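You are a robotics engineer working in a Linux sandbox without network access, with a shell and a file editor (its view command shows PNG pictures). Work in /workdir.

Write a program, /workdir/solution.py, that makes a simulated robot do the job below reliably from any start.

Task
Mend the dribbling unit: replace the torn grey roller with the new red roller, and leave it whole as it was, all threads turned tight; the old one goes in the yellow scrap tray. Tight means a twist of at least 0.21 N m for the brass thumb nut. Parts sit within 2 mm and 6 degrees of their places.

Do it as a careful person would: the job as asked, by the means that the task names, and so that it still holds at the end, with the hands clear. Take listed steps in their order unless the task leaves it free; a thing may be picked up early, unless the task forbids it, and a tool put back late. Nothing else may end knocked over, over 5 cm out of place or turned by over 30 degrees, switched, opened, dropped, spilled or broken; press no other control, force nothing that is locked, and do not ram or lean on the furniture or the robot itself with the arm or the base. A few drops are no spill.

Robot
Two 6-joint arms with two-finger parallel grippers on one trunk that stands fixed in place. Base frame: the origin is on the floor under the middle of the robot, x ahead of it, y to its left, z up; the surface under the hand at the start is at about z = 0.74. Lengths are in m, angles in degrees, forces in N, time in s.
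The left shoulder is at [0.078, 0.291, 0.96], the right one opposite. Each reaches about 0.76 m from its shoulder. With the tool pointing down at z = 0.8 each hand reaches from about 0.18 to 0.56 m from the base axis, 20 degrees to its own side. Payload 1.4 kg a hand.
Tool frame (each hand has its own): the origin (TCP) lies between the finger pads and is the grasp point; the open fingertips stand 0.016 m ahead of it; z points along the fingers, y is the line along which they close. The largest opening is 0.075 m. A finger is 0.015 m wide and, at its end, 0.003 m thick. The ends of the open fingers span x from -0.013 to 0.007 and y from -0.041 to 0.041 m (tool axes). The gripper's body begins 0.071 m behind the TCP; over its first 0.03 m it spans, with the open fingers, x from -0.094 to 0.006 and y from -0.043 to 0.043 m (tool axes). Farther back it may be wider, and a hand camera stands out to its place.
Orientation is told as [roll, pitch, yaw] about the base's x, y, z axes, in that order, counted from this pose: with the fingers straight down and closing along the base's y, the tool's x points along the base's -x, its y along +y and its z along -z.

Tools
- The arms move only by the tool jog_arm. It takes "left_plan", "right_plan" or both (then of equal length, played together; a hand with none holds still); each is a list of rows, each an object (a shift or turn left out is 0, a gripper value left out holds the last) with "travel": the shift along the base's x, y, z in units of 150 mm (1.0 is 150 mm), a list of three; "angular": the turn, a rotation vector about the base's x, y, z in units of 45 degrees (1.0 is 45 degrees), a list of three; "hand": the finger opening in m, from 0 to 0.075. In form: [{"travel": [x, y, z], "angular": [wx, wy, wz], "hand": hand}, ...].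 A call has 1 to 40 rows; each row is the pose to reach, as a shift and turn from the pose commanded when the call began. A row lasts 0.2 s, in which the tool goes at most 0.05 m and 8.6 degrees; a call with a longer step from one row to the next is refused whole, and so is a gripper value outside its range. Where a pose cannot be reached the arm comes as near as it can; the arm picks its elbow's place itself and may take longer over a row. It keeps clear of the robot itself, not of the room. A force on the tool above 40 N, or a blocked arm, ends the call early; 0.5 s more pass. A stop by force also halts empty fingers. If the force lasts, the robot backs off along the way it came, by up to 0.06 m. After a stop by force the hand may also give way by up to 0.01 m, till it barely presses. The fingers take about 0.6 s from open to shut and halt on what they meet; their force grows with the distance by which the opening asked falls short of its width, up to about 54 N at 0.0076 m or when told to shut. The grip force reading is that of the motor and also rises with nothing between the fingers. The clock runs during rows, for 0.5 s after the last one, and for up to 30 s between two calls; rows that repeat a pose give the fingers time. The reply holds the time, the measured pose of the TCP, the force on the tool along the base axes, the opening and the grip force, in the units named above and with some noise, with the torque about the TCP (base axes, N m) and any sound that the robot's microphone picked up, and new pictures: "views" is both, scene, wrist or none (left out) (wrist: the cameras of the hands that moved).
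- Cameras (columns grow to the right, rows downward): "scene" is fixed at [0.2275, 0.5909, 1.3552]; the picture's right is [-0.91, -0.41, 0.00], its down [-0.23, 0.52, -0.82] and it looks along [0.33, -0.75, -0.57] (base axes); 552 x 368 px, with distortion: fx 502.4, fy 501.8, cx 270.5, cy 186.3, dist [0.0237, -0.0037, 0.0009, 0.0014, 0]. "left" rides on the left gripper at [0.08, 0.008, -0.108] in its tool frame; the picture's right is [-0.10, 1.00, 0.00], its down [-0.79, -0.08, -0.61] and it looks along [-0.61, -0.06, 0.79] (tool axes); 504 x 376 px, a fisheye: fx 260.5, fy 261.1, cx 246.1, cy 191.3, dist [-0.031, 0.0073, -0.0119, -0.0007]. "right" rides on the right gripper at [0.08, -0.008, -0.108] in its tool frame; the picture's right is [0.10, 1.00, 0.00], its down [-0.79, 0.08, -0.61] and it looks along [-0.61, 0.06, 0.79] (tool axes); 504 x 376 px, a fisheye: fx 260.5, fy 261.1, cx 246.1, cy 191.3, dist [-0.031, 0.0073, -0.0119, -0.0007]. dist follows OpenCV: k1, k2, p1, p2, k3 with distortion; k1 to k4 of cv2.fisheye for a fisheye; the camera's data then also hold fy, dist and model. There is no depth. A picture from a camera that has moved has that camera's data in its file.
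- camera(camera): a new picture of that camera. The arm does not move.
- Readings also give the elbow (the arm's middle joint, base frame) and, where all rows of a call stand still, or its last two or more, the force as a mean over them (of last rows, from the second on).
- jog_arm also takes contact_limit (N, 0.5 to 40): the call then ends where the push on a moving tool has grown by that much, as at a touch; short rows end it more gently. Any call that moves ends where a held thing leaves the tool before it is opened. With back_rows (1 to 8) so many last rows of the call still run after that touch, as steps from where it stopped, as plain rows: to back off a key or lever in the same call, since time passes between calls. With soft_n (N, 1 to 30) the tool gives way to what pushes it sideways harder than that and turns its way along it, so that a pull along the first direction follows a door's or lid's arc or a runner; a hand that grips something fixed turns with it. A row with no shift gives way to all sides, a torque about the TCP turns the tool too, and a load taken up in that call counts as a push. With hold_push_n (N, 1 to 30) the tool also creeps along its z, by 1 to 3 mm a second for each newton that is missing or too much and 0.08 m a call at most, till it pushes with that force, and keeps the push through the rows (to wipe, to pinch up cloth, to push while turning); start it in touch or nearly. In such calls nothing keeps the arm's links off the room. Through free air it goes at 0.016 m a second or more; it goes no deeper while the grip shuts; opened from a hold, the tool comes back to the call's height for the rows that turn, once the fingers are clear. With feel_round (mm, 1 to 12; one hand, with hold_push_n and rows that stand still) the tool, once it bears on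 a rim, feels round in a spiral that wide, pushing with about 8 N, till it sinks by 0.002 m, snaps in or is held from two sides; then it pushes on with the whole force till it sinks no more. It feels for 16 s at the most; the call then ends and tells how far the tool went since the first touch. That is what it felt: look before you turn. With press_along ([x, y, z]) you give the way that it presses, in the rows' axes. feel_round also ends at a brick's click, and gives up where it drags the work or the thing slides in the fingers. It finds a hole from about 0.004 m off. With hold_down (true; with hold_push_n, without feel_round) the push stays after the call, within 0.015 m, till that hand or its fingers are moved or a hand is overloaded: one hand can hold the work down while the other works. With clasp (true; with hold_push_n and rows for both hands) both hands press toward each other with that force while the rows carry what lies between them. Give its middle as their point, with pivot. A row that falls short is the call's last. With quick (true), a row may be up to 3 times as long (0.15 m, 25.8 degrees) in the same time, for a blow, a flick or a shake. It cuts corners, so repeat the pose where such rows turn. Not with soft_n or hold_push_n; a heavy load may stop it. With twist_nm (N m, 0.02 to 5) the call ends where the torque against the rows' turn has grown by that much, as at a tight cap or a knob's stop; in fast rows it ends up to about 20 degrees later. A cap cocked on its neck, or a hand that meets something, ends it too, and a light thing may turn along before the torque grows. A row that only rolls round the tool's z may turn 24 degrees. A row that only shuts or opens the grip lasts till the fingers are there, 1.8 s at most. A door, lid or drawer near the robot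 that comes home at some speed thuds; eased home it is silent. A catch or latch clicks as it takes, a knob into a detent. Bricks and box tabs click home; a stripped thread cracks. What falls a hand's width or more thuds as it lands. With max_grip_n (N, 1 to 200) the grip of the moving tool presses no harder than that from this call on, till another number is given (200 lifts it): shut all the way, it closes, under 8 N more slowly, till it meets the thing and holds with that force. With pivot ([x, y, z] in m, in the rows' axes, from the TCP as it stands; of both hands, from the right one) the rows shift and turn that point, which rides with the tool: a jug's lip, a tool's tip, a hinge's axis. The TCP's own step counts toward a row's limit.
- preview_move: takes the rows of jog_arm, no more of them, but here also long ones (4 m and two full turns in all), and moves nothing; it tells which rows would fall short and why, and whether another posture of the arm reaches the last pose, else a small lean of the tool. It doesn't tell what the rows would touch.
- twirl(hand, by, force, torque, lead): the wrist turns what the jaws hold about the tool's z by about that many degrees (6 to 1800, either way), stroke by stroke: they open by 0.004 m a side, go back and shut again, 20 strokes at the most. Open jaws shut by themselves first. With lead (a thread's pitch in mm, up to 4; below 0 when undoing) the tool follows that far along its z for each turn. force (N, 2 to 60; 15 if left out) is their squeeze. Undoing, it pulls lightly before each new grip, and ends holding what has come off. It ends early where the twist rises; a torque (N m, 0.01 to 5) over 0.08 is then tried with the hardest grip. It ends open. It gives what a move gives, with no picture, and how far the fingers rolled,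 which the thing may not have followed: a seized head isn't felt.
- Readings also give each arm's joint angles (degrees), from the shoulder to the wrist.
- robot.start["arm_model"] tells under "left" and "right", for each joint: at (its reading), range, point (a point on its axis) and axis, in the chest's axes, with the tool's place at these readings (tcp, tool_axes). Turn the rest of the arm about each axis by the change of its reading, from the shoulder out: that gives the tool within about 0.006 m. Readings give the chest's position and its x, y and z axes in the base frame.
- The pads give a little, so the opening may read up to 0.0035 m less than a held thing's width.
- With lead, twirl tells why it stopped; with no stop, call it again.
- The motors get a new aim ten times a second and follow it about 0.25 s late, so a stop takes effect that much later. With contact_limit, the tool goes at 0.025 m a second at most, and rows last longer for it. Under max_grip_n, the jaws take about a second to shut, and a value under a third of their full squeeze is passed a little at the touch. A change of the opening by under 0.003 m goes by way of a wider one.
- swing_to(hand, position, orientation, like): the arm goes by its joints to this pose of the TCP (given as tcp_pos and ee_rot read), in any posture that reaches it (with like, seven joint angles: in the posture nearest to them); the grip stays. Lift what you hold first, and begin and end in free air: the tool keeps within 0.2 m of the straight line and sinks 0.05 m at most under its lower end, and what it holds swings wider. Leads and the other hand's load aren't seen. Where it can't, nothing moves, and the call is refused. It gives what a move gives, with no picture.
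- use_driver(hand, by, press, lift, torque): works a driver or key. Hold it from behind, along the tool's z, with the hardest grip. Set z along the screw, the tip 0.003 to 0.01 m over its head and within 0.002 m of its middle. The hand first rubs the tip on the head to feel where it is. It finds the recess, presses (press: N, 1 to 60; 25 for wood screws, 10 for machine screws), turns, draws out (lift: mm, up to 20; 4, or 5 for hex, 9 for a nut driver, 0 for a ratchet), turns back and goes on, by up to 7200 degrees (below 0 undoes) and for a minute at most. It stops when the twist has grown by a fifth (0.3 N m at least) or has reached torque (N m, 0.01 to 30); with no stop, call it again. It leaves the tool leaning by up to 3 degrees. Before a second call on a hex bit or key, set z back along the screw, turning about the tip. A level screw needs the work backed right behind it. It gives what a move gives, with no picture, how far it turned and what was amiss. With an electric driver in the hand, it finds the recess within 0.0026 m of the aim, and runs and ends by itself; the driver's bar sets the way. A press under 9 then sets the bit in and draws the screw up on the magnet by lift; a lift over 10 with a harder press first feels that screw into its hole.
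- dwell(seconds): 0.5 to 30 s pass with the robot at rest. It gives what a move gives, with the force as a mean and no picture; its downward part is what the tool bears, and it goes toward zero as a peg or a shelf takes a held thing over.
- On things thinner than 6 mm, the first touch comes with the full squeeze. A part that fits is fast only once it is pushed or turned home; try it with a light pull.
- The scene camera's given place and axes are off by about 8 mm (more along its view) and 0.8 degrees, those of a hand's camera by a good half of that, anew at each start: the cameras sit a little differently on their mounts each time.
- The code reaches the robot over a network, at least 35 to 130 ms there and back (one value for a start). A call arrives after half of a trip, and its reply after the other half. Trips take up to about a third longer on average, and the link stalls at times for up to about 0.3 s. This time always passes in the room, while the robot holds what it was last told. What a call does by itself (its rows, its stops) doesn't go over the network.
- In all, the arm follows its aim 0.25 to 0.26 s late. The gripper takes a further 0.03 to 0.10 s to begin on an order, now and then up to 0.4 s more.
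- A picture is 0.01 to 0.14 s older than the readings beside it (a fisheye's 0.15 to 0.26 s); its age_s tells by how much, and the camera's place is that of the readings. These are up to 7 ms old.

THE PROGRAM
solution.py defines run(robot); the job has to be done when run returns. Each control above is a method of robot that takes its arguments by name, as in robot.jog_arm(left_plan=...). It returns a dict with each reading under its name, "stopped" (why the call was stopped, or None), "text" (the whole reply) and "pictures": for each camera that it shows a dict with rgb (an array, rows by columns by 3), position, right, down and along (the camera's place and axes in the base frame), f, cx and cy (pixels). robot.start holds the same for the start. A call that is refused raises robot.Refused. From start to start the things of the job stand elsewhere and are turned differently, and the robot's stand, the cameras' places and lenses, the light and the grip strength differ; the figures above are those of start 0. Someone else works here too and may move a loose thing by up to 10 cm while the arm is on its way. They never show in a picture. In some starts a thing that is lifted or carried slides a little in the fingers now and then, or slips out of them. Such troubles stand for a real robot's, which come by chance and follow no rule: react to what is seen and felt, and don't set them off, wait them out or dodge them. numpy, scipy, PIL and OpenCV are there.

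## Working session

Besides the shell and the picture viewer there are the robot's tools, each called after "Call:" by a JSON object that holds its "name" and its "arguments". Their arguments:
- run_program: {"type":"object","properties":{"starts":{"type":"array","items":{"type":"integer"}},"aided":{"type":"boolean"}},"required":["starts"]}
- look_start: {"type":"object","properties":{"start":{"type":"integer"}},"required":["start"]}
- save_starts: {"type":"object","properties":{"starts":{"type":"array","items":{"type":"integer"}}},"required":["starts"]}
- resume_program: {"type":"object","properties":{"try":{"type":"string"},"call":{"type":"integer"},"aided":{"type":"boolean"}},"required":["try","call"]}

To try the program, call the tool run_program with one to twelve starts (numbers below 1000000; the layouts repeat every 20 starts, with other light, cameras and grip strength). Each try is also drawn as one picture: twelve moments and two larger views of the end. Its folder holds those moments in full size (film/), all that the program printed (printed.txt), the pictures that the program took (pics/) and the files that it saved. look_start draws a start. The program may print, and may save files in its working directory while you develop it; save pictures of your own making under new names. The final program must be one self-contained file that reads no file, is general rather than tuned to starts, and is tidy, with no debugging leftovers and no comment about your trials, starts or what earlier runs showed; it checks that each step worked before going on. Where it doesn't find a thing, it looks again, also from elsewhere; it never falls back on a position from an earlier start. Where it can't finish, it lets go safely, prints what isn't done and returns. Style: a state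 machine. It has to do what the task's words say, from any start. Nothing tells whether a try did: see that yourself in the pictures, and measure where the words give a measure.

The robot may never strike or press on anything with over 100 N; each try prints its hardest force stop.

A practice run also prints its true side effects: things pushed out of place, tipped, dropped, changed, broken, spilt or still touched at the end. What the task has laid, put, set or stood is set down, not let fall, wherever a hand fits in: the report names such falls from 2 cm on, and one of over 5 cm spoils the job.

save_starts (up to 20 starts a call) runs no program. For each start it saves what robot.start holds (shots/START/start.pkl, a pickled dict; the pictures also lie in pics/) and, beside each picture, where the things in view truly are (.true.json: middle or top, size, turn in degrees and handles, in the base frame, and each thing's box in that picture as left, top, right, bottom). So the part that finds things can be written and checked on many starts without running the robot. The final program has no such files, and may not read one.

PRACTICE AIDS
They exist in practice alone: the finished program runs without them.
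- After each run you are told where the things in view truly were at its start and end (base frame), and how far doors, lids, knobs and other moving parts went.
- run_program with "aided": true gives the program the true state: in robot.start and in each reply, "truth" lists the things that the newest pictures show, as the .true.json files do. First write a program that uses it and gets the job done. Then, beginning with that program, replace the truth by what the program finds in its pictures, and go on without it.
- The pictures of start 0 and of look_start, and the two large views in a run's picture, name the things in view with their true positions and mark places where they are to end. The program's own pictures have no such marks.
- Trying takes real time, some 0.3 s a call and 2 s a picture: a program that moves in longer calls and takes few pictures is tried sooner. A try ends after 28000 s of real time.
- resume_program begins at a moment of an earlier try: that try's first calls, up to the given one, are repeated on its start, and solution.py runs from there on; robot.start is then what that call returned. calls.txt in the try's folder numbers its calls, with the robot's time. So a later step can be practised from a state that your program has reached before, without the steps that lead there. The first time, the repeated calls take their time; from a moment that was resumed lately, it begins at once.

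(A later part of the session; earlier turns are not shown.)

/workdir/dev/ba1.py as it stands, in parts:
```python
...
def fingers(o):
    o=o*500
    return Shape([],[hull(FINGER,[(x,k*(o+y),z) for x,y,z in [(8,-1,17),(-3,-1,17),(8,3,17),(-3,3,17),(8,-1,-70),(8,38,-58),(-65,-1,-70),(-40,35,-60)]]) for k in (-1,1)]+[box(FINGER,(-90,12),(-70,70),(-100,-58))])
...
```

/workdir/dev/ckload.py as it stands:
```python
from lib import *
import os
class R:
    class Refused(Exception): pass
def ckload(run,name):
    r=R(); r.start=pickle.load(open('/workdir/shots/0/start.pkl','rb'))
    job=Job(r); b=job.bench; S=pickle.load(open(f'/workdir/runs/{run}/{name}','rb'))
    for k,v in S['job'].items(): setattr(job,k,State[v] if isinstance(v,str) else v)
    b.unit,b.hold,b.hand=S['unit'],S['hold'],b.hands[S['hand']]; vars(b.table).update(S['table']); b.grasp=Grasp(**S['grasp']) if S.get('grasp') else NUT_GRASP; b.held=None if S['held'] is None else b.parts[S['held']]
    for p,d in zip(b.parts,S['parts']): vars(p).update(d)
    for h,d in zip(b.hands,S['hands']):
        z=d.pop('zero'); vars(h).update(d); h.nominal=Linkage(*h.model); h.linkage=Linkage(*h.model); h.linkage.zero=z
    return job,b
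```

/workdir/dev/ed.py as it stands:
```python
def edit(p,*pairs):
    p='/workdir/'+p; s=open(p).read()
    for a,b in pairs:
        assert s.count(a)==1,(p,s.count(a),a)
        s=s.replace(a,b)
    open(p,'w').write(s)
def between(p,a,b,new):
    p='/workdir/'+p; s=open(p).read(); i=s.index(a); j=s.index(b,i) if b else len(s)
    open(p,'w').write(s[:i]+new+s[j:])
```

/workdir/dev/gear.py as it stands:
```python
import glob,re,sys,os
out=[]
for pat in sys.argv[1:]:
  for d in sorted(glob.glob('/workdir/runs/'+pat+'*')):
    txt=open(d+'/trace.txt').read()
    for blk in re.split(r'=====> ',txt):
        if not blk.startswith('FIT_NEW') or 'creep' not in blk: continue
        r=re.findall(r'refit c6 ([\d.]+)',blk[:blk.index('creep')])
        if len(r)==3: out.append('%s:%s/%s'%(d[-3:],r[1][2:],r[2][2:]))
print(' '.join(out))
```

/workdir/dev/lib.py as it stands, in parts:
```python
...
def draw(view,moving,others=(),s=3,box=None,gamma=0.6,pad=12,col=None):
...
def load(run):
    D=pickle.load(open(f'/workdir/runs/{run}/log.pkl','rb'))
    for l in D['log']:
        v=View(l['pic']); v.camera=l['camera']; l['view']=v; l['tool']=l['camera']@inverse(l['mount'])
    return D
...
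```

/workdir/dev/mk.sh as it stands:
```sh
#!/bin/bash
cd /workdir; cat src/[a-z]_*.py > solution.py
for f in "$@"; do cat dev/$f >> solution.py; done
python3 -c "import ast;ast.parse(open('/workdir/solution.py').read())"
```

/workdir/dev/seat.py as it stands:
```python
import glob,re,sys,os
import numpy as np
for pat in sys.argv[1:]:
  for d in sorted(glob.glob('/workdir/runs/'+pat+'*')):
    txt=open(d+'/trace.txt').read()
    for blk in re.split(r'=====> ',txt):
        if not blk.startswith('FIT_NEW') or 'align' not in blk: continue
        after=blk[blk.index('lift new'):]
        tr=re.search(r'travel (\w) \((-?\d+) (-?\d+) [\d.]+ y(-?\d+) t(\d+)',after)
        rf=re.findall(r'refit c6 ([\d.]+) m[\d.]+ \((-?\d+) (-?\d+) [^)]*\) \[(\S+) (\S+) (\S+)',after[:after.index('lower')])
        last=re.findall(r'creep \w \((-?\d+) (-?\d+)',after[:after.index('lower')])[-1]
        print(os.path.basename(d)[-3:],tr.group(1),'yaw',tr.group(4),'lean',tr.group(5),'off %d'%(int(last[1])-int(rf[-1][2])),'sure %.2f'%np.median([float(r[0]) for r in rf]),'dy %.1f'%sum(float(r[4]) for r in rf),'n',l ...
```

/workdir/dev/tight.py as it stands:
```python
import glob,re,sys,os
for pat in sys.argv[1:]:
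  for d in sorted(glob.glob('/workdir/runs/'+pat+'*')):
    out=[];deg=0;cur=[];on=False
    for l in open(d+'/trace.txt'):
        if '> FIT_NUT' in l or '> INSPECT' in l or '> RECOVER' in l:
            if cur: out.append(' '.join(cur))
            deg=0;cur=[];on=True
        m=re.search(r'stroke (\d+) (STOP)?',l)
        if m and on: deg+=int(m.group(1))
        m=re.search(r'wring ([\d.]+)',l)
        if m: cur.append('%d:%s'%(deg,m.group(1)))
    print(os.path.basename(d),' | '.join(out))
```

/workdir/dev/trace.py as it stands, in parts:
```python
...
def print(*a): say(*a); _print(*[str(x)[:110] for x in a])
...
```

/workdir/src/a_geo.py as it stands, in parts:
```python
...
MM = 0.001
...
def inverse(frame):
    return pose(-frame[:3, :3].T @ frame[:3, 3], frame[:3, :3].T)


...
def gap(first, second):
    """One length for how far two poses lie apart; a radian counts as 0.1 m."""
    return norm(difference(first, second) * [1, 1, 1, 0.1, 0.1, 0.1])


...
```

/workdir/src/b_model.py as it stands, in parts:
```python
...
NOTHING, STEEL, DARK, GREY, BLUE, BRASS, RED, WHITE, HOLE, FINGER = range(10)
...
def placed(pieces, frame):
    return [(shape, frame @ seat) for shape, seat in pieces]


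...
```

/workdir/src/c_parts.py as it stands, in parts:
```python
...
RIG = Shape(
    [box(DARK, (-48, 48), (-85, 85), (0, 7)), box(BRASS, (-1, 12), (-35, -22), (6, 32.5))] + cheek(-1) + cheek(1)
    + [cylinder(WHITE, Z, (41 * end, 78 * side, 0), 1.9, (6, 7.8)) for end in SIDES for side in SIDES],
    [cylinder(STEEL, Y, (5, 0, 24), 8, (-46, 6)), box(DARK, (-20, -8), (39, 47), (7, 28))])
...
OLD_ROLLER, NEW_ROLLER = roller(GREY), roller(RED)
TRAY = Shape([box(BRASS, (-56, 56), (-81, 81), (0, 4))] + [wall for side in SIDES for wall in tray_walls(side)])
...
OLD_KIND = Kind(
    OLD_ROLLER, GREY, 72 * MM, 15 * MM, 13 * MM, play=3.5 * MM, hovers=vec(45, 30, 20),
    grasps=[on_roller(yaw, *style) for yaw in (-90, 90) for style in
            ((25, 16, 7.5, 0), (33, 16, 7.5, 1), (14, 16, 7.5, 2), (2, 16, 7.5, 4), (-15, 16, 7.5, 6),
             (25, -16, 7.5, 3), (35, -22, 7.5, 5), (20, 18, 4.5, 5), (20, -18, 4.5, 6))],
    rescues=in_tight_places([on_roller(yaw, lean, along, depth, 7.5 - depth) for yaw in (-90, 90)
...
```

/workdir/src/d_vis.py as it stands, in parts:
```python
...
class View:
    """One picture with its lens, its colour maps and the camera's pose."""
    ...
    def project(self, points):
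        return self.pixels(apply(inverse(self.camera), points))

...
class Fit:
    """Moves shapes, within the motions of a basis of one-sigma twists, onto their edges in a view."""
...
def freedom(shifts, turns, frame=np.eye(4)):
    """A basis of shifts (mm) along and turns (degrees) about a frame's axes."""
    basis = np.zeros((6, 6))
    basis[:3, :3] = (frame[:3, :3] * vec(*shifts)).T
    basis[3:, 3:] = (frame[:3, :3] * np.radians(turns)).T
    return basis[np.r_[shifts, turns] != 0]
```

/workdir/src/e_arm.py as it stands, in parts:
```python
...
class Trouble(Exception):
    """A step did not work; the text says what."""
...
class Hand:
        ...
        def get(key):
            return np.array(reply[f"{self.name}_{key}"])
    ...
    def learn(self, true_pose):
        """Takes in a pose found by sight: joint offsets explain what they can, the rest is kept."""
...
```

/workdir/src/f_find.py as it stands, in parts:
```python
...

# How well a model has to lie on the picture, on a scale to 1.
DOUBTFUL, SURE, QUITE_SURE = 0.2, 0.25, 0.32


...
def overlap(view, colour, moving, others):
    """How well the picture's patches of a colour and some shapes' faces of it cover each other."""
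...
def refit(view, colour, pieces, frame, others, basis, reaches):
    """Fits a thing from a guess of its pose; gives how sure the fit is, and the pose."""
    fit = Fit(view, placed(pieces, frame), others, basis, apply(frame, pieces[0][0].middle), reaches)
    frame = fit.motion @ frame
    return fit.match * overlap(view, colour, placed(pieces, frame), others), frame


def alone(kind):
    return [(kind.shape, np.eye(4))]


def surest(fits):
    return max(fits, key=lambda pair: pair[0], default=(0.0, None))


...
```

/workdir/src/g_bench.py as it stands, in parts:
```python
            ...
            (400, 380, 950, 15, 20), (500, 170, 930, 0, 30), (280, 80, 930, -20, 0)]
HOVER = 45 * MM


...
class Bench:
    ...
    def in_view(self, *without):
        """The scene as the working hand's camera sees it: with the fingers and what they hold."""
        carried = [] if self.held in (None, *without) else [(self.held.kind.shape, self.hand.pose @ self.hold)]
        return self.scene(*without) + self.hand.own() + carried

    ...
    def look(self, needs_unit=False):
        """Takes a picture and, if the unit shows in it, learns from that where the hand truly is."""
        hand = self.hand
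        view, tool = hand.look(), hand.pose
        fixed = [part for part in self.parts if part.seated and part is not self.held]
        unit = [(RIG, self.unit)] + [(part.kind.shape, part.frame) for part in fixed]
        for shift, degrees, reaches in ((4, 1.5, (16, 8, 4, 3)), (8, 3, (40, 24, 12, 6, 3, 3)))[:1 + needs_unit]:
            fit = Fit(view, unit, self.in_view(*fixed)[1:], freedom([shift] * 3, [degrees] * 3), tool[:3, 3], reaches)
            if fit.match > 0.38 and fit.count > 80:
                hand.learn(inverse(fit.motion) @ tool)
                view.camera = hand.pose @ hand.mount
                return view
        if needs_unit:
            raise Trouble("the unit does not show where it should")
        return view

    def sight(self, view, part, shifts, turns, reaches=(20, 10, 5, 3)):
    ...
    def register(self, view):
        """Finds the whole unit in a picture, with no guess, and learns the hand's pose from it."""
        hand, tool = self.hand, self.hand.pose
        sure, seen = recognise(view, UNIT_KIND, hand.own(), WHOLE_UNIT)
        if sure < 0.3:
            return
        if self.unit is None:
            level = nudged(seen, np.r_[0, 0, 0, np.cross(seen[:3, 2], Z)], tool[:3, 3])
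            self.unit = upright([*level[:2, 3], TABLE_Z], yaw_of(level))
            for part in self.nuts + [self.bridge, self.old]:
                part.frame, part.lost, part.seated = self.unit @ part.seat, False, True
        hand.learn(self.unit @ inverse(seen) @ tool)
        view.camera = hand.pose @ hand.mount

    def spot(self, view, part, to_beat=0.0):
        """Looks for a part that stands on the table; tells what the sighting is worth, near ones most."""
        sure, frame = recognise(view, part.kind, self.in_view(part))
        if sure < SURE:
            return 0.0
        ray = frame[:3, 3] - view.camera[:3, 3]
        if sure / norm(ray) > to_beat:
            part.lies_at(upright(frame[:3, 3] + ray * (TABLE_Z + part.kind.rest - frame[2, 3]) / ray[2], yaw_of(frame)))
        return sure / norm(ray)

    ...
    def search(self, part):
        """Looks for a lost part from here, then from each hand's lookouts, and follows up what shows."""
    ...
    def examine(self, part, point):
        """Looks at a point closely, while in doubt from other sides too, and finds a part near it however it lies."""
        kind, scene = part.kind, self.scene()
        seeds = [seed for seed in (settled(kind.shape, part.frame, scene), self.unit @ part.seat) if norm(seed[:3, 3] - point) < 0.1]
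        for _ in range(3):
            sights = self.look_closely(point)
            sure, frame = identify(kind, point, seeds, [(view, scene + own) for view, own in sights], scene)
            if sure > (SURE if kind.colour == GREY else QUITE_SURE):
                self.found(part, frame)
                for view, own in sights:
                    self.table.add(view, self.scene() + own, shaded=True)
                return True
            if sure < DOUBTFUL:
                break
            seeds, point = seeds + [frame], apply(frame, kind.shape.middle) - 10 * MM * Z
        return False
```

```bash
cd /workdir/dev; export OMP_NUM_THREADS=1 OPENBLAS_NUM_THREADS=1; python3 - <<'E'
import glob,re,numpy as np,collections
rows=[]
for f in sorted(glob.glob('/workdir/runs/0*/trace.txt')):
    if not re.search('/(039|042)_',f): continue
    st=None; L=open(f).read().split('\n'); seq=[];last=None
    for l in L:
        m=re.search(r'=> (\w+)',l)
        if m: st=m.group(1)
        m=re.match(r'\s*(\d+)\|\s+refit c3 (\d\.\d+) m(\d\.\d+)',l)
        if m and st in('SCRAP_OLD','INSPECT'):
            seq.append(('' if last!=m.group(1) else '/')+('I' if st=='INSPECT' else '')+m.group(2)[2:]+'(%s)'%m.group(3)[2:]); last=m.group(1)
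    print(f.split('start')[1][:3],' '.join(seq).replace(' /','/'))
E
cat > /tmp/u3.py <<'E'
import sys; sys.path.insert(0,'/workdir/dev')
from ckload import *
ims=[]
for s,calls in ((507,(247,256,560)),(502,(247,))):
    D=pickle.load(open(f'/workdir/runs/042_start{s}/log.pkl','rb')); job,b=ckload('042_start%d'%s,'ck_029_REMOVE_NUT.pkl')
    for l in D['log']:
        if l['call'] not in calls: continue
        v=View(l['pic']); v.camera=l['camera']; tool=l['camera']@inverse(l['mount'])
        fr=l['frames'][3] if l['held'] is None else tool@l['hold']
        oth=[(TRAY,l['frames'][5]),(fingers(l['opening']),tool)]
        sure,fr=refit(v,GREY,alone(OLD_KIND),fr,oth,freedom((2,2,2),(4,4,3)),(14,7,3,3)); print(s,l['call'],sure)
        c=v.project(fr[:3,3]).astype(int); x0,y0=np.clip(c-[100,120],0,[304,136])
        ims.append(draw(v,[(OLD_ROLLER,fr)],oth,s=2,box=(x0,y0,x0+200,y0+240),gamma=1))
cv2.imwrite('/workdir/v/a.png',np.hstack(ims))
E
python3 /tmp/u3.py
```

```text
400 49(50) 43(44) 53(54) 49(49) 27(32)/27(32) 36(41) I45(54)/I39(46)
407 46(47) 50(50) 47(47) 38(39) 30(33)/30(34) 29(35) I30(37)/I33(41)
408 37(39) 40(41) 55(55) 48(48) 29(32)/29(32) 41(43) I40(48)/I43(49)
411 41(42) 49(50) 57(58) 51(53) 32(40)/32(40) 30(39) I45(53)/I31(37)
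412 37(38) 49(49) 56(57) 51(54) 29(35)/30(35) 28(36) I32(41)/I32(40)
413 39(40) 47(47) 50(52) 47(48) 27(32)/28(32) 38(41) I43(50)/I32(38)
414 49(49) 53(53) 57(57) 48(49) 25(29)/25(29) 33(37) I40(48)/I28(36)
415 42(44) 54(54) 57(58) 52(54) 36(41) 29(35) I34(43)/I31(42)
416 52(52) 52(52) 56(56) 46(46) 27(32)/28(33) 28(30) I46(54)/I35(40)
417 43(43) 47(47) 47(47) 44(45) 34(39) 43(47) I42(49)/I38(44)
418 40(40) 47(47) 49(49) 44(45) 29(32)/29(32) 37(40) I42(51)/I38(45)
419 
500 43(43) 45(45) 53(53) 53(59) 50(54) 50(51) 52(54) 39(43) 41(47) I46(55)/I34(42)
501 45(46) 45(46) 55(56) 50(50) 34(38) 38(43) I43(51)/I44(50)
502 45(45) 47(47) 56(56) 45(46) 23(27)/23(27) 36(40) I39(50)/I28(35)
503 35(36) 42(43) 46(46) 44(45) 33(39) 39(43) I39(48)/I28(36)
504 44(44) 44(45) 51(51) 47(47) 29(31)/29(31) 39(41) I45(53)/I36(42)
505 40(41) 42(43) 44(45) 46(46) 39(43) 47(50) I47(52)/I40(46)
506 42(43) 45(45) 49(49) 43(46) 35(41) 46(48) I43(50)/I35(41)
507 40(41) 47(48) 48(48) 45(46) 24(29)/25(29) 37(40) I30(37)/I30(38)
508 48(48) 50(51) 55(56) 47(48) 37(39) 42(45) I33(39)/I35(41)
509 46(47) 48(49) 50(50) 43(43) 35(35) 34(39) I33(39)/I38(43)
510 38(38) 43(43) 47(47) 46(47) 35(37) 44(46) I43(50)/I36(43)
511 39(39) 48(48) 56(56) 53(56) 31(38)/32(39) 30(38) I33(43)/I27(35)
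507 256 0.24478199088323177
507 560 0.29302714018919684
502 247 0.22864737599664245
```

View /workdir/v/a.png

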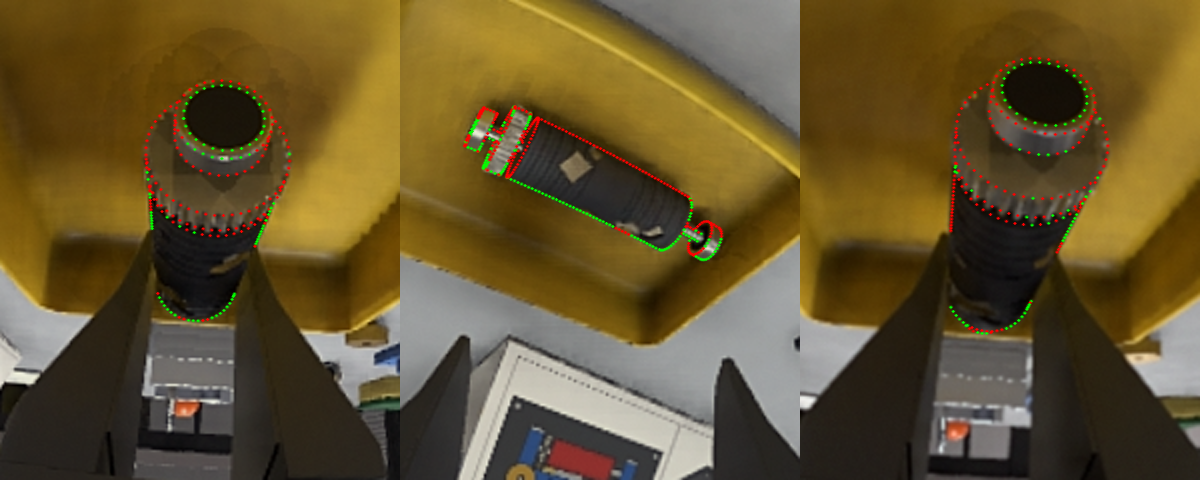

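```bash
cd /workdir; export OMP_NUM_THREADS=1 OPENBLAS_NUM_THREADS=1; cat > /tmp/e.py <<'E'
import sys; sys.path.insert(0,'/workdir/dev')
from ed import *
edit('src/f_find.py',('''# How well a model has to lie on the picture, on a scale to 1.
DOUBTFUL, SURE, QUITE_SURE = 0.2, 0.25, 0.32
''','''# How well a model has to lie on the picture, on a scale to 1; a grey thing's faint edges count for more.
DOUBTFUL, SURE, QUITE_SURE, GREY_ALLOWANCE = 0.2, 0.25, 0.32, 1.28
'''),('''    return fit.match * overlap(view, colour, placed(pieces, frame), others), frame
''','''    sure = fit.match * overlap(view, colour, placed(pieces, frame), others)
    return sure * (GREY_ALLOWANCE if colour == GREY else 1), frame
'''))
edit('src/g_bench.py',('''            if sure > (SURE if kind.colour == GREY else QUITE_SURE):
''','''            if sure > QUITE_SURE:
'''),('''        unit = [(RIG, self.unit)] + [(part.kind.shape, part.frame) for part in fixed]
        for shift, degrees, reaches in ((4, 1.5, (16, 8, 4, 3)), (8, 3, (40, 24, 12, 6, 3, 3)))[:1 + needs_unit]:
            fit = Fit(view, unit, self.in_view(*fixed)[1:], freedom([shift] * 3, [degrees] * 3), tool[:3, 3], reaches)
            if fit.match > 0.38 and fit.count > 80:
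                hand.learn(inverse(fit.motion) @ tool)
                view.camera = hand.pose @ hand.mount
                return view
        if needs_unit:
            raise Trouble("the unit does not show where it should")
        return view
''','''        unit, fits = [(RIG, self.unit)] + [(part.kind.shape, part.frame) for part in fixed], []
        for shift, degrees, reaches in ((4, 1.5, (16, 8, 4, 3)), (8, 3, (40, 24, 12, 6, 3, 3)))[:1 + needs_unit]:
            fit = Fit(view, unit, self.in_view(*fixed)[1:], freedom([shift] * 3, [degrees] * 3), tool[:3, 3], reaches)
            fits.append((fit.match * (fit.count > 80), inverse(fit.motion) @ tool))
            if surest(fits)[0] > UNIT_MATCH:
                break
        match, seen = surest(fits)
        as_expected = needs_unit and gap(seen, tool) < 5 * MM
        if match > (SURE if as_expected else UNIT_MATCH):
            hand.learn(seen)
            view.camera = hand.pose @ hand.mount
        elif needs_unit:
            raise Trouble("the unit does not show where it should")
        return view
'''),('''HOVER = 45 * MM
''','''HOVER, UNIT_MATCH = 45 * MM, 0.38
'''))
E
python3 /tmp/e.py; cat > /tmp/u4.py <<'E'
import sys; sys.path.insert(0,'/workdir/dev')
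from ckload import *
import re
for s in range(500,512):
    D=pickle.load(open(f'/workdir/runs/042_start{s}/log.pkl','rb')); out=[]
    for l in D['log'][:2]:
        v=View(l['pic']); v.camera=l['camera']; tool=l['camera']@inverse(l['mount'])
        out.append('%.2f'%Fit(v,[(fingers(l['opening']),tool)],[],freedom((4,4,4),(.1,.1,.1),tool),v.camera[:3,3],(24,12,6,3,3)).match)
    best={}
    for l in open(f'/workdir/runs/042_start{s}/trace.txt'):
        if 'REMOVE_NUT' in l: break
        m=re.match(r'\s*(\d+)\|\s+refit c(\d) (\d\.\d+)',l)
        if m: k=(m.group(2),m.group(1)); best[k]=max(best.get(k,0),float(m.group(3)))
    print(s,out,*['c%s %s'%(c,' '.join('%02d'%(v*100) for k,v in best.items() if k[0]==c)) for c in '465'],sep=' | ')
E
python3 /tmp/u4.py
```

```text
500 | ['0.88', '0.90'] | c4 54 54 54 54 56 | c6 39 59 55 56 56 | c5 18 37 56 46 52 51
501 | ['0.86', '0.88'] | c4 55 56 61 55 56 | c6 74 11 59 47 42 | c5 47 49 60 44 63
502 | ['0.85', '0.87'] | c4 54 56 51 48 52 | c6 59 66 68 38 54 51 | c5 09 48 59 35 52 52
503 | ['0.89', '0.91'] | c4 51 51 53 54 52 | c6 59 44 55 11 46 | c5 06 40 55 42 52 54
504 | ['0.87', '0.87'] | c4 35 33 43 38 55 | c6 11 11 55 10 55 48 | c5 07 30 46 46 52 50
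505 | ['0.89', '0.87'] | c4 49 47 51 52 54 54 | c6 49 46 59 48 02 | c5 38 28 51 42 43 61
506 | ['0.88', '0.87'] | c4 48 53 53 54 53 | c6 74 60 46 45 48 | c5 45 43 39 42
507 | ['0.89', '0.89'] | c4 54 56 50 54 57 56 | c6 11 54 50 50 | c5 53 54 64 53 49 66
508 | ['0.82', '0.86'] | c4 50 55 55 52 44 55 | c6 12 11 64 47 42 | c5 47 47 57 49 39 61
509 | ['0.88', '0.90'] | c4 42 39 37 38 40 39 | c6 56 10 62 12 50 49 | c5 50 45 61 44 45 60
510 | ['0.89', '0.88'] | c4 54 56 56 51 46 | c6 64 62 50 45 44 | c5 48 39 34 43
511 | ['0.89', '0.87'] | c4 55 50 57 46 45 47 | c6 49 51 43 46 47 50 | c5 42 32 52 39 46 53
```

```bash
cd /workdir; export OMP_NUM_THREADS=1 OPENBLAS_NUM_THREADS=1; grep -h "refit c4" runs/042_start504/trace.txt | head -8 | cut -c1-90; grep -h "refit c4" runs/042_start509/trace.txt | head -6 | cut -c1-90; cat > /tmp/u5.py <<'E'
import sys; sys.path.insert(0,'/workdir/dev')
from ckload import *
rows=[]
for s,k in ((504,3),(509,3),(501,3)):
    D=pickle.load(open(f'/workdir/runs/042_start{s}/log.pkl','rb')); l=D['log'][k]
    v=View(l['pic']); v.camera=l['camera']; c=v.project(l['unit'][:3,3]+Z*0.03).astype(int); x0,y0=np.clip(c-[70,55],0,[364,266])
    a=l['pic']['rgb'][y0:y0+110,x0:x0+140,::-1]; t=(v.tint[BLUE][y0:y0+110,x0:x0+140]*255).astype(np.uint8)
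    rows.append(np.vstack([cv2.resize(i,None,fx=3,fy=3,interpolation=cv2.INTER_NEAREST) for i in (a,cv2.merge([t,t,t]))]))
cv2.imwrite('/workdir/v/a.png',np.hstack(rows))
E
python3 /tmp/u5.py
```

```text
  13|     refit c4 0.35 m0.54 (492 47 736.3 y0 t0) [1.7 -6.5 -3.7 -0.4 0.2 -0.6]
  16|     refit c4 0.33 m0.54 (492 50 742.8 y0 t1) [-1.5 -0.7 2.8 -0.5 -0.2 -3.5]
  23|     refit c4 0.43 m0.59 (491 56 747.7 y4 t5) [-3.1 -4.6 7.7 -0.5 -4.7 -0.4]
  26|     refit c4 0.38 m0.55 (501 52 745.2 y-1 t1) [-4.5 -0.4 5.2 0.5 -0.6 0.4]
  29|     refit c4 0.55 m0.60 (492 54 742.4 y0 t1) [-3.0 1.6 2.4 0.8 -0.1 0.2]
 209|     refit c4 0.51 m0.59 (510 48 785.7 y0 t0) [0.4 -0.3 -0.3 -0.2 0.0 -0.2]
 212|     refit c4 0.56 m0.65 (510 48 785.8 y0 t0) [0.3 -0.2 0.0 -0.0 -0.1 -0.1]
 217|     refit c4 0.57 m0.67 (511 47 815.9 y-0 t0) [0.3 0.1 0.2 -0.0 -0.0 -0.2]
  13|     refit c4 0.42 m0.55 (564 102 748.9 y4 t3) [-6.7 2.6 8.9 -0.8 -2.9 -1.1]
  16|     refit c4 0.39 m0.57 (539 103 742.8 y4 t1) [-1.2 -1.4 2.8 -0.4 -0.7 -5.0]
  19|     refit c4 0.37 m0.56 (551 106 739.0 y4 t0) [-5.6 -12.2 -1.0 0.2 0.4 -17.4]
  23|     refit c4 0.38 m0.54 (528 99 726.9 y1 t2) [11.5 23.6 -13.1 -1.0 1.9 0.6]
  23|     refit c4 0.03 m0.08 (662 -366 737.4 y-112 t2) [-10.6 -9.3 -2.6 1.7 0.1 -1.0]
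  26|     refit c4 0.40 m0.56 (556 106 740.2 y4 t1) [6.8 2.9 0.2 0.6 0.2 -0.1]
```

View /workdir/v/a.png

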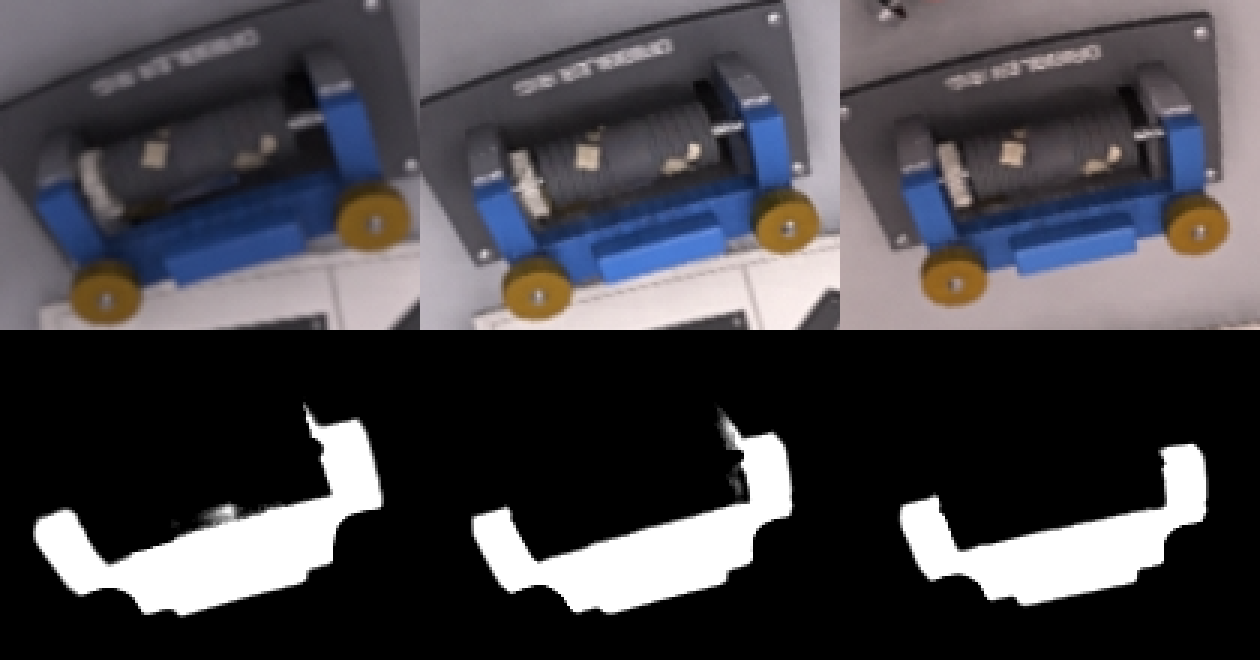

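```bash
cd /workdir; python3 - <<'E'
import glob,re,numpy as np
bad={4:[],6:[],5:[]}
for f in sorted(glob.glob('/workdir/runs/0*/trace.txt')):
    if not re.search('/(03[789]|042)_',f): continue
    C={4:[],5:[],6:[]}
    for l in open(f):
        if 'REMOVE_NUT' in l: break
        m=re.match(r'\s*(\d+)\|\s+refit c(\d) (\d\.\d+) m\S+ \((\S+) (\S+) \S+ y(\S+)',l)
        if m: C[int(m.group(2))].append([float(m.group(i)) for i in (3,4,5,6)])
    for c,v in C.items():
        v=np.array(v); b=v[v[:,0].argmax()]
        far=(np.hypot(*(v[:,1:3]-b[1:3]).T)>60)|((c==4)&(abs((v[:,3]-b[3]+180)%360-180)>20))
        bad[c]+=list(v[far,0])
for c,v in bad.items(): print(c,len(v),np.sort(v)[-8:])
E
```

```text
4 90 [0.05 0.05 0.05 0.06 0.06 0.06 0.06 0.1 ]
6 358 [0.15 0.15 0.15 0.15 0.17 0.18 0.21 0.25]
5 2 [0.07 0.07]
```

```bash
cd /workdir; export OMP_NUM_THREADS=1 OPENBLAS_NUM_THREADS=1; python3 - <<'E'
import sys; sys.path.insert(0,'/workdir/dev')
from ed import *
edit('src/g_bench.py',('''        if sure < 0.3:
            return
''','''        if sure < SURE:
            return
'''))
E
python3 dev/tight.py 042 | cut -c1-200; python3 dev/seat.py 042 | cut -c1-220; python3 dev/gear.py 042 | cut -c1-200
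```

```text
042_start500 2216:0.21 2216:0.49 | 2176:0.45
042_start501 1235:0.10 2139:0.16 2142:0.25 2142:0.63 | 2184:0.17 2200:0.18 2203:0.56
042_start502 1766:0.11 1835:0.09 2146:0.47 | 2198:0.14 2200:0.48
042_start503 1130:0.10 1839:0.10 2172:0.24 2172:0.65 | 2184:0.48
042_start504 2001:0.13 2168:0.18 2170:0.19 2173:0.27 2173:0.51 | 2166:0.60
042_start505 2178:0.19 2200:0.25 2200:0.38 2200:0.68 | 2196:0.57
042_start506 2183:0.45 | 133:0.11 386:0.08 1522:0.10 1572:0.11 1607:0.07 1749:0.14 1790:0.10 2035:0.19 2041:0.30 2041:0.79
042_start507 2195:0.45 | 2279:0.53
042_start508 1262:0.12 1423:0.10 1586:0.10 2116:0.58 | 2184:0.49
042_start509 297:0.09 1061:0.09 2033:0.11 2067:0.29 2067:0.60 | 2165:0.47
042_start510 2173:0.17 2197:0.31 2197:0.52 | 2295:0.61
042_start511 2017:0.09 2196:0.17 2201:0.26 2201:0.66 | 2171:0.45
500 r yaw 89 lean 37 off -30 sure 0.35 dy -0.6 n 6 press 1 ['0.2 1.7']
501 l yaw 88 lean 3 off 16 sure 0.52 dy -0.1 n 5 press 3 ['0.2 -2.1']
502 l yaw -92 lean 15 off 18 sure 0.48 dy 0.1 n 6 press 2 ['0.5 1.2']
503 l yaw -92 lean 14 off 18 sure 0.43 dy 0.9 n 6 press 2 ['0.7 0.2']
504 l yaw -89 lean 14 off 16 sure 0.46 dy 0.5 n 4 press 2 ['0.4 1.4']
505 l yaw -86 lean 20 off 23 sure 0.51 dy 0.2 n 3 press 2 ['0.3 -0.2']
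506 r yaw 94 lean 25 off 12 sure 0.41 dy -0.3 n 6 press 2 ['0.3 0.5']
507 l yaw -90 lean 30 off 18 sure 0.50 dy 0.4 n 6 press 1 ['0.8 0.4']
508 l yaw 87 lean 3 off 18 sure 0.49 dy 0.4 n 3 press 2 ['2.0 1.8']
509 l yaw -87 lean 23 off 15 sure 0.52 dy 0.0 n 3 press 1 ['2.0 0.3']
510 r yaw 92 lean 25 off 13 sure 0.38 dy 0.1 n 6 press 1 ['0.8 1.2']
511 l yaw -89 lean 37 off 21 sure 0.52 dy 1.6 n 6 press 1 ['0.7 0.1']
```

```bash
cd /workdir; dev/mk.sh trace.py
```

```text
(no output)
```

Call:
{"name": "run_program", "arguments": {"starts": [512,513,514,515,516,517,518,519,620,621,622,623]}}

```text
start 512: the program ran to its end; ended at 1086 s after 557 calls; force stops 0; side effects: none; picture: runs/043_start512/film.png
truly, at the start (base frame, m): new red roller middle [0.385, 0.119, 0.753], turned -59.0 degrees; blue clamp bridge middle [0.491, 0.15, 0.797], turned -90.0 degrees; brass thumb nut middle [0.507, 0.202, 0.803], turned -90.0 degrees; brass thumb nut middle [0.507, 0.098, 0.803], turned -90.0 degrees; torn grey roller middle [0.476, 0.15, 0.778], turned -90.0 degrees; yellow scrap tray top [0.5, -0.11, 0.744], turned -90.0 degrees; sponge middle [0.24, 0.37, 0.756]; yellow scrap tray middle [0.5, -0.11, 0.757], turned -90.0 degrees; orange ball middle [0.49, 0.5, 0.765], turned -90.0 degrees
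truly, at the end (base frame, m): new red roller middle [0.476, 0.15, 0.778], turned -90.0 degrees; blue clamp bridge middle [0.492, 0.15, 0.797], turned -90.0 degrees; brass thumb nut middle [0.507, 0.202, 0.803], turned 123.0 degrees; brass thumb nut middle [0.507, 0.098, 0.803], turned 97.0 degrees; torn grey roller middle [0.498, -0.092, 0.757], turned -54.0 degrees; yellow scrap tray top [0.502, -0.112, 0.744], turned -90.0 degrees; sponge middle [0.24, 0.37, 0.756]; orange ball middle [0.49, 0.5, 0.765], turned -90.0 degrees; yellow scrap tray middle [0.502, -0.112, 0.757], turned -90.0 degrees; oil can middle [0.64, -0.35, 0.833], turned 60.0 degrees
The new roller is in, both thumb nuts are tight and the torn roller lies in the tray.

start 513: the program ran to its end; ended at 1236 s after 604 calls; force stops 0; side effects: none; picture: runs/043_start513/film.png
truly, at the start (base frame, m): new red roller middle [0.584, 0.13, 0.753], turned -82.0 degrees; blue clamp bridge middle [0.491, 0.05, 0.797], turned -90.0 degrees; brass thumb nut middle [0.507, 0.102, 0.803], turned -90.0 degrees; brass thumb nut middle [0.507, -0.002, 0.803], turned -90.0 degrees; torn grey roller middle [0.476, 0.05, 0.778], turned -90.0 degrees; yellow scrap tray top [0.5, -0.21, 0.744], turned -90.0 degrees; sponge middle [0.24, 0.27, 0.756]; orange ball middle [0.49, 0.4, 0.765], turned -90.0 degrees; yellow scrap tray middle [0.5, -0.21, 0.757], turned -90.0 degrees
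truly, at the end (base frame, m): new red roller middle [0.476, 0.05, 0.778], turned -90.0 degrees; blue clamp bridge middle [0.491, 0.051, 0.797], turned -90.0 degrees; brass thumb nut middle [0.507, 0.102, 0.803], turned 101.0 degrees; brass thumb nut middle [0.507, -0.002, 0.803], turned 90.0 degrees; torn grey roller middle [0.503, -0.192, 0.757], turned -90.0 degrees; yellow scrap tray top [0.5, -0.21, 0.744], turned -90.0 degrees; sponge middle [0.24, 0.27, 0.756]; orange ball middle [0.49, 0.4, 0.765], turned -90.0 degrees; yellow scrap tray middle [0.5, -0.21, 0.757], turned -90.0 degrees
The new roller is in, both thumb nuts are tight and the torn roller lies in the tray.

start 514: the program ran to its end; ended at 1304 s after 652 calls; force stops 0; side effects: none; picture: runs/043_start514/film.png
truly, at the start (base frame, m): new red roller middle [0.566, 0.228, 0.753], turned -132.0 degrees; blue clamp bridge middle [0.491, 0.05, 0.797], turned -90.0 degrees; brass thumb nut middle [0.507, 0.102, 0.803], turned -90.0 degrees; brass thumb nut middle [0.507, -0.002, 0.803], turned -90.0 degrees; torn grey roller middle [0.476, 0.05, 0.778], turned -90.0 degrees; yellow scrap tray top [0.5, -0.21, 0.744], turned -90.0 degrees; sponge middle [0.24, 0.27, 0.756]; yellow scrap tray middle [0.5, -0.21, 0.757], turned -90.0 degrees; orange ball middle [0.49, 0.4, 0.765], turned -90.0 degrees
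truly, at the end (base frame, m): new red roller middle [0.476, 0.05, 0.778], turned -90.0 degrees; blue clamp bridge middle [0.491, 0.051, 0.797], turned -91.0 degrees; brass thumb nut middle [0.507, 0.102, 0.803], turned 42.0 degrees; brass thumb nut middle [0.507, -0.002, 0.803], turned -97.0 degrees; torn grey roller middle [0.498, -0.194, 0.757], turned -90.0 degrees; yellow scrap tray top [0.5, -0.21, 0.744], turned -90.0 degrees; sponge middle [0.24, 0.27, 0.756]; orange ball middle [0.49, 0.4, 0.765], turned -90.0 degrees; yellow scrap tray middle [0.5, -0.21, 0.757], turned -90.0 degrees; oil can middle [0.64, -0.45, 0.833], turned 60.0 degrees
Trying to put the bridge back: the blue clamp bridge is no longer where it was seen
The new roller is in, both thumb nuts are tight and the torn roller lies in the tray.

start 515: the program ran to its end; ended at 1218 s after 613 calls; force stops 0; side effects: none; picture: runs/043_start515/film.png
truly, at the start (base frame, m): new red roller middle [0.59, 0.359, 0.753], turned -167.0 degrees; blue clamp bridge middle [0.491, 0.15, 0.797], turned -90.0 degrees; brass thumb nut middle [0.507, 0.202, 0.803], turned -90.0 degrees; brass thumb nut middle [0.507, 0.098, 0.803], turned -90.0 degrees; torn grey roller middle [0.476, 0.15, 0.778], turned -90.0 degrees; yellow scrap tray top [0.5, -0.11, 0.744], turned -90.0 degrees; sponge middle [0.24, 0.37, 0.756]; yellow scrap tray middle [0.5, -0.11, 0.757], turned -90.0 degrees; orange ball middle [0.49, 0.5, 0.765], turned -90.0 degrees
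truly, at the end (base frame, m): new red roller middle [0.476, 0.15, 0.778], turned -90.0 degrees; blue clamp bridge middle [0.492, 0.149, 0.797], turned -90.0 degrees; brass thumb nut middle [0.507, 0.202, 0.803], turned 61.0 degrees; brass thumb nut middle [0.507, 0.098, 0.803], turned -50.0 degrees; torn grey roller middle [0.5, -0.099, 0.757], turned -55.0 degrees; yellow scrap tray top [0.504, -0.114, 0.744], turned -90.0 degrees; sponge middle [0.24, 0.37, 0.756]; orange ball middle [0.49, 0.5, 0.765], turned -90.0 degrees; yellow scrap tray middle [0.504, -0.114, 0.757], turned -90.0 degrees
Trying to fit the new roller: stopped in row 9 (left hand): the held thing left the tool; the commanded pose i
Trying to fit the new roller: stopped in row 5 (left hand): the held thing left the tool; the commanded pose i
The new roller is in, both thumb nuts are tight and the torn roller lies in the tray.

start 516: the program ran to its end; ended at 1879 s after 787 calls; force stops 0; side effects: none; picture: runs/043_start516/film.png
truly, at the start (base frame, m): new red roller middle [0.365, 0.205, 0.753], turned -29.0 degrees; blue clamp bridge middle [0.491, 0.05, 0.797], turned -90.0 degrees; brass thumb nut middle [0.507, 0.102, 0.803], turned -90.0 degrees; brass thumb nut middle [0.507, -0.002, 0.803], turned -90.0 degrees; torn grey roller middle [0.476, 0.05, 0.778], turned -90.0 degrees; yellow scrap tray top [0.5, -0.21, 0.744], turned -90.0 degrees; sponge middle [0.24, 0.27, 0.756]; yellow scrap tray middle [0.5, -0.21, 0.757], turned -90.0 degrees; orange ball middle [0.49, 0.4, 0.765], turned -90.0 degrees
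truly, at the end (base frame, m): new red roller middle [0.476, 0.05, 0.778], turned -90.0 degrees; blue clamp bridge middle [0.491, 0.051, 0.797], turned -90.0 degrees; brass thumb nut middle [0.388, 0.111, 0.747], turned 130.0 degrees; brass thumb nut middle [0.392, -0.016, 0.753], turned 59.0 degrees; torn grey roller middle [0.502, -0.189, 0.757], turned -90.0 degrees; yellow scrap tray top [0.5, -0.21, 0.744], turned -90.0 degrees; sponge middle [0.24, 0.27, 0.756]; orange ball middle [0.49, 0.4, 0.765], turned -90.0 degrees; yellow scrap tray middle [0.5, -0.21, 0.757], turned -90.0 degrees
Trying to take the thumb nuts off: stopped in row 11 (right hand): the held thing left the tool; the commanded
Trying to put the bridge back: the blue clamp bridge is no longer where it was seen
Trying to screw the thumb nuts on tight: the brass thumb nut is no longer where it was seen
Trying to screw the thumb nuts on tight: the brass thumb nut is no longer where it was seen
Not done: screw the thumb nuts on tight; look the unit over

start 517: the program ran to its end; ended at 1147 s after 593 calls; force stops 0; side effects: none; picture: runs/043_start517/film.png
truly, at the start (base frame, m): new red roller middle [0.383, -0.001, 0.753], turned -99.0 degrees; blue clamp bridge middle [0.491, -0.05, 0.797], turned -90.0 degrees; brass thumb nut middle [0.507, 0.002, 0.803], turned -90.0 degrees; brass thumb nut middle [0.507, -0.102, 0.803], turned -90.0 degrees; torn grey roller middle [0.476, -0.05, 0.778], turned -90.0 degrees; yellow scrap tray top [0.5, -0.31, 0.744], turned -90.0 degrees; sponge middle [0.24, 0.17, 0.756]; yellow scrap tray middle [0.5, -0.31, 0.757], turned -90.0 degrees; orange ball middle [0.49, 0.3, 0.765], turned -90.0 degrees
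truly, at the end (base frame, m): new red roller middle [0.476, -0.05, 0.778], turned -90.0 degrees; blue clamp bridge middle [0.491, -0.049, 0.797], turned -90.0 degrees; brass thumb nut middle [0.507, 0.002, 0.803], turned 43.0 degrees; brass thumb nut middle [0.507, -0.102, 0.803], turned 96.0 degrees; torn grey roller middle [0.497, -0.294, 0.757], turned -90.0 degrees; yellow scrap tray top [0.5, -0.31, 0.744], turned -90.0 degrees; sponge middle [0.24, 0.17, 0.756]; orange ball middle [0.49, 0.3, 0.765], turned -90.0 degrees; yellow scrap tray middle [0.5, -0.31, 0.757], turned -90.0 degrees
The new roller is in, both thumb nuts are tight and the torn roller lies in the tray.

start 518: the program ran to its end; ended at 1352 s after 690 calls; force stops 0; side effects: none; picture: runs/043_start518/film.png
truly, at the start (base frame, m): new red roller middle [0.606, 0.107, 0.753], turned -78.0 degrees; blue clamp bridge middle [0.491, 0.05, 0.797], turned -90.0 degrees; brass thumb nut middle [0.507, 0.102, 0.803], turned -90.0 degrees; brass thumb nut middle [0.507, -0.002, 0.803], turned -90.0 degrees; torn grey roller middle [0.476, 0.05, 0.778], turned -90.0 degrees; yellow scrap tray top [0.5, -0.21, 0.744], turned -90.0 degrees; sponge middle [0.24, 0.27, 0.756]; yellow scrap tray middle [0.5, -0.21, 0.757], turned -90.0 degrees; orange ball middle [0.49, 0.4, 0.765], turned -90.0 degrees
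truly, at the end (base frame, m): new red roller middle [0.476, 0.05, 0.778], turned -90.0 degrees; blue clamp bridge middle [0.492, 0.05, 0.797], turned -90.0 degrees; brass thumb nut middle [0.507, 0.102, 0.803], turned 25.0 degrees; brass thumb nut middle [0.507, -0.002, 0.803], turned -156.0 degrees; torn grey roller middle [0.498, -0.189, 0.757], turned -91.0 degrees; yellow scrap tray top [0.5, -0.21, 0.744], turned -90.0 degrees; sponge middle [0.24, 0.27, 0.756]; orange ball middle [0.49, 0.4, 0.765], turned -90.0 degrees; yellow scrap tray middle [0.5, -0.21, 0.757], turned -90.0 degrees
The new roller is in, both thumb nuts are tight and the torn roller lies in the tray.

start 519: the program ran to its end; ended at 1162 s after 595 calls; force stops 0; side effects: none; picture: runs/043_start519/film.png
truly, at the start (base frame, m): new red roller middle [0.519, 0.303, 0.756], turned -154.0 degrees; blue clamp bridge middle [0.491, 0.1, 0.797], turned -90.0 degrees; brass thumb nut middle [0.507, 0.152, 0.803], turned -90.0 degrees; brass thumb nut middle [0.507, 0.048, 0.803], turned -90.0 degrees; torn grey roller middle [0.476, 0.1, 0.778], turned -90.0 degrees; yellow scrap tray top [0.5, -0.16, 0.744], turned -90.0 degrees; sponge middle [0.24, 0.32, 0.756]; yellow scrap tray middle [0.5, -0.16, 0.757], turned -90.0 degrees; orange ball middle [0.49, 0.45, 0.765], turned -90.0 degrees
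truly, at the end (base frame, m): new red roller middle [0.476, 0.1, 0.778], turned -90.0 degrees; blue clamp bridge middle [0.491, 0.101, 0.797], turned -91.0 degrees; brass thumb nut middle [0.507, 0.152, 0.803], turned 96.0 degrees; brass thumb nut middle [0.507, 0.048, 0.803], turned 50.0 degrees; torn grey roller middle [0.497, -0.143, 0.757], turned -90.0 degrees; yellow scrap tray top [0.5, -0.16, 0.744], turned -90.0 degrees; sponge middle [0.24, 0.32, 0.756]; orange ball middle [0.49, 0.45, 0.765], turned -90.0 degrees; yellow scrap tray middle [0.5, -0.16, 0.757], turned -90.0 degrees
Trying to screw the thumb nuts on tight: the brass thumb nut is no longer where it was seen
The new roller is in, both thumb nuts are tight and the torn roller lies in the tray.

start 620: the program ran to its end; ended at 1206 s after 590 calls; force stops 0; side effects: none; picture: runs/043_start620/film.png
truly, at the start (base frame, m): new red roller middle [0.611, -0.029, 0.753], turned -150.0 degrees; blue clamp bridge middle [0.491, 0.05, 0.797], turned -90.0 degrees; brass thumb nut middle [0.507, 0.102, 0.803], turned -90.0 degrees; brass thumb nut middle [0.507, -0.002, 0.803], turned -90.0 degrees; torn grey roller middle [0.476, 0.05, 0.778], turned -90.0 degrees; yellow scrap tray top [0.5, -0.21, 0.744], turned -90.0 degrees; sponge middle [0.24, 0.27, 0.756]; yellow scrap tray middle [0.5, -0.21, 0.757], turned -90.0 degrees; orange ball middle [0.49, 0.4, 0.765], turned -90.0 degrees
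truly, at the end (base frame, m): new red roller middle [0.476, 0.05, 0.778], turned -90.0 degrees; blue clamp bridge middle [0.492, 0.049, 0.797], turned -90.0 degrees; brass thumb nut middle [0.507, 0.102, 0.803], turned 90.0 degrees; brass thumb nut middle [0.507, -0.002, 0.803], turned 94.0 degrees; torn grey roller middle [0.496, -0.193, 0.757], turned -90.0 degrees; yellow scrap tray top [0.5, -0.21, 0.744], turned -90.0 degrees; sponge middle [0.24, 0.27, 0.756]; orange ball middle [0.49, 0.4, 0.765], turned -90.0 degrees; yellow scrap tray middle [0.5, -0.21, 0.757], turned -90.0 degrees
Trying to screw the thumb nuts on tight: the brass thumb nut is no longer where it was seen
The new roller is in, both thumb nuts are tight and the torn roller lies in the tray.

start 621: the program ran to its end; ended at 1264 s after 634 calls; force stops 0; side effects: none; picture: runs/043_start621/film.png
truly, at the start (base frame, m): new red roller middle [0.426, 0.097, 0.753], turned 125.0 degrees; blue clamp bridge middle [0.541, 0.1, 0.797], turned -90.0 degrees; brass thumb nut middle [0.557, 0.152, 0.803], turned -90.0 degrees; brass thumb nut middle [0.557, 0.048, 0.803], turned -90.0 degrees; torn grey roller middle [0.526, 0.1, 0.778], turned -90.0 degrees; yellow scrap tray top [0.55, -0.16, 0.744], turned -90.0 degrees; sponge middle [0.29, 0.32, 0.756]; orange ball middle [0.54, 0.45, 0.765], turned -90.0 degrees; yellow scrap tray middle [0.55, -0.16, 0.757], turned -90.0 degrees
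truly, at the end (base frame, m): new red roller middle [0.526, 0.1, 0.778], turned -90.0 degrees; blue clamp bridge middle [0.541, 0.1, 0.797], turned -90.0 degrees; brass thumb nut middle [0.557, 0.152, 0.803], turned 59.0 degrees; brass thumb nut middle [0.557, 0.048, 0.803], turned -50.0 degrees; torn grey roller middle [0.547, -0.144, 0.757], turned -90.0 degrees; yellow scrap tray top [0.55, -0.16, 0.744], turned -90.0 degrees; sponge middle [0.29, 0.32, 0.756]; orange ball middle [0.54, 0.45, 0.765], turned -90.0 degrees; yellow scrap tray middle [0.55, -0.16, 0.757], turned -90.0 degrees
The new roller is in, both thumb nuts are tight and the torn roller lies in the tray.

start 622: the program ran to its end; ended at 1246 s after 611 calls; force stops 0; side effects: none; picture: runs/043_start622/film.png
truly, at the start (base frame, m): new red roller middle [0.512, 0.177, 0.753], turned 9.0 degrees; blue clamp bridge middle [0.491, 0.05, 0.797], turned -90.0 degrees; brass thumb nut middle [0.507, 0.102, 0.803], turned -90.0 degrees; brass thumb nut middle [0.507, -0.002, 0.803], turned -90.0 degrees; torn grey roller middle [0.476, 0.05, 0.778], turned -90.0 degrees; yellow scrap tray top [0.5, -0.21, 0.744], turned -90.0 degrees; sponge middle [0.24, 0.27, 0.756]; yellow scrap tray middle [0.5, -0.21, 0.757], turned -90.0 degrees; orange ball middle [0.49, 0.4, 0.765], turned -90.0 degrees
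truly, at the end (base frame, m): new red roller middle [0.476, 0.05, 0.778], turned -90.0 degrees; blue clamp bridge middle [0.491, 0.05, 0.797], turned -90.0 degrees; brass thumb nut middle [0.507, 0.102, 0.803], turned -4.0 degrees; brass thumb nut middle [0.507, -0.002, 0.803], turned 157.0 degrees; torn grey roller middle [0.502, -0.194, 0.757], turned -90.0 degrees; yellow scrap tray top [0.5, -0.21, 0.744], turned -90.0 degrees; sponge middle [0.24, 0.27, 0.756]; orange ball middle [0.49, 0.4, 0.765], turned -90.0 degrees; yellow scrap tray middle [0.5, -0.21, 0.757], turned -90.0 degrees; oil can middle [0.64, -0.45, 0.833], turned 60.0 degrees
Trying to fit the new roller: the new red roller is no longer where it was seen
The new roller is in, both thumb nuts are tight and the torn roller lies in the tray.

start 623: the program ran to its end; ended at 1209 s after 582 calls; force stops 0; side effects: none; picture: runs/043_start623/film.png
truly, at the start (base frame, m): new red roller middle [0.57, 0.22, 0.753], turned 141.0 degrees; blue clamp bridge middle [0.491, 0.05, 0.797], turned -90.0 degrees; brass thumb nut middle [0.507, 0.102, 0.803], turned -90.0 degrees; brass thumb nut middle [0.507, -0.002, 0.803], turned -90.0 degrees; torn grey roller middle [0.476, 0.05, 0.778], turned -90.0 degrees; yellow scrap tray top [0.5, -0.21, 0.744], turned -90.0 degrees; sponge middle [0.24, 0.27, 0.756]; orange ball middle [0.49, 0.4, 0.765], turned -90.0 degrees; yellow scrap tray middle [0.5, -0.21, 0.757], turned -90.0 degrees
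truly, at the end (base frame, m): new red roller middle [0.476, 0.05, 0.778], turned -90.0 degrees; blue clamp bridge middle [0.491, 0.05, 0.797], turned -90.0 degrees; brass thumb nut middle [0.507, 0.102, 0.803], turned 25.0 degrees; brass thumb nut middle [0.507, -0.002, 0.803], turned 16.0 degrees; torn grey roller middle [0.498, -0.193, 0.757], turned -89.0 degrees; yellow scrap tray top [0.5, -0.21, 0.744], turned -90.0 degrees; sponge middle [0.24, 0.27, 0.756]; orange ball middle [0.49, 0.4, 0.765], turned -90.0 degrees; yellow scrap tray middle [0.5, -0.21, 0.757], turned -90.0 degrees
Trying to put the bridge back: the blue clamp bridge is no longer where it was seen
The new roller is in, both thumb nuts are tight and the torn roller lies in the tray.
```

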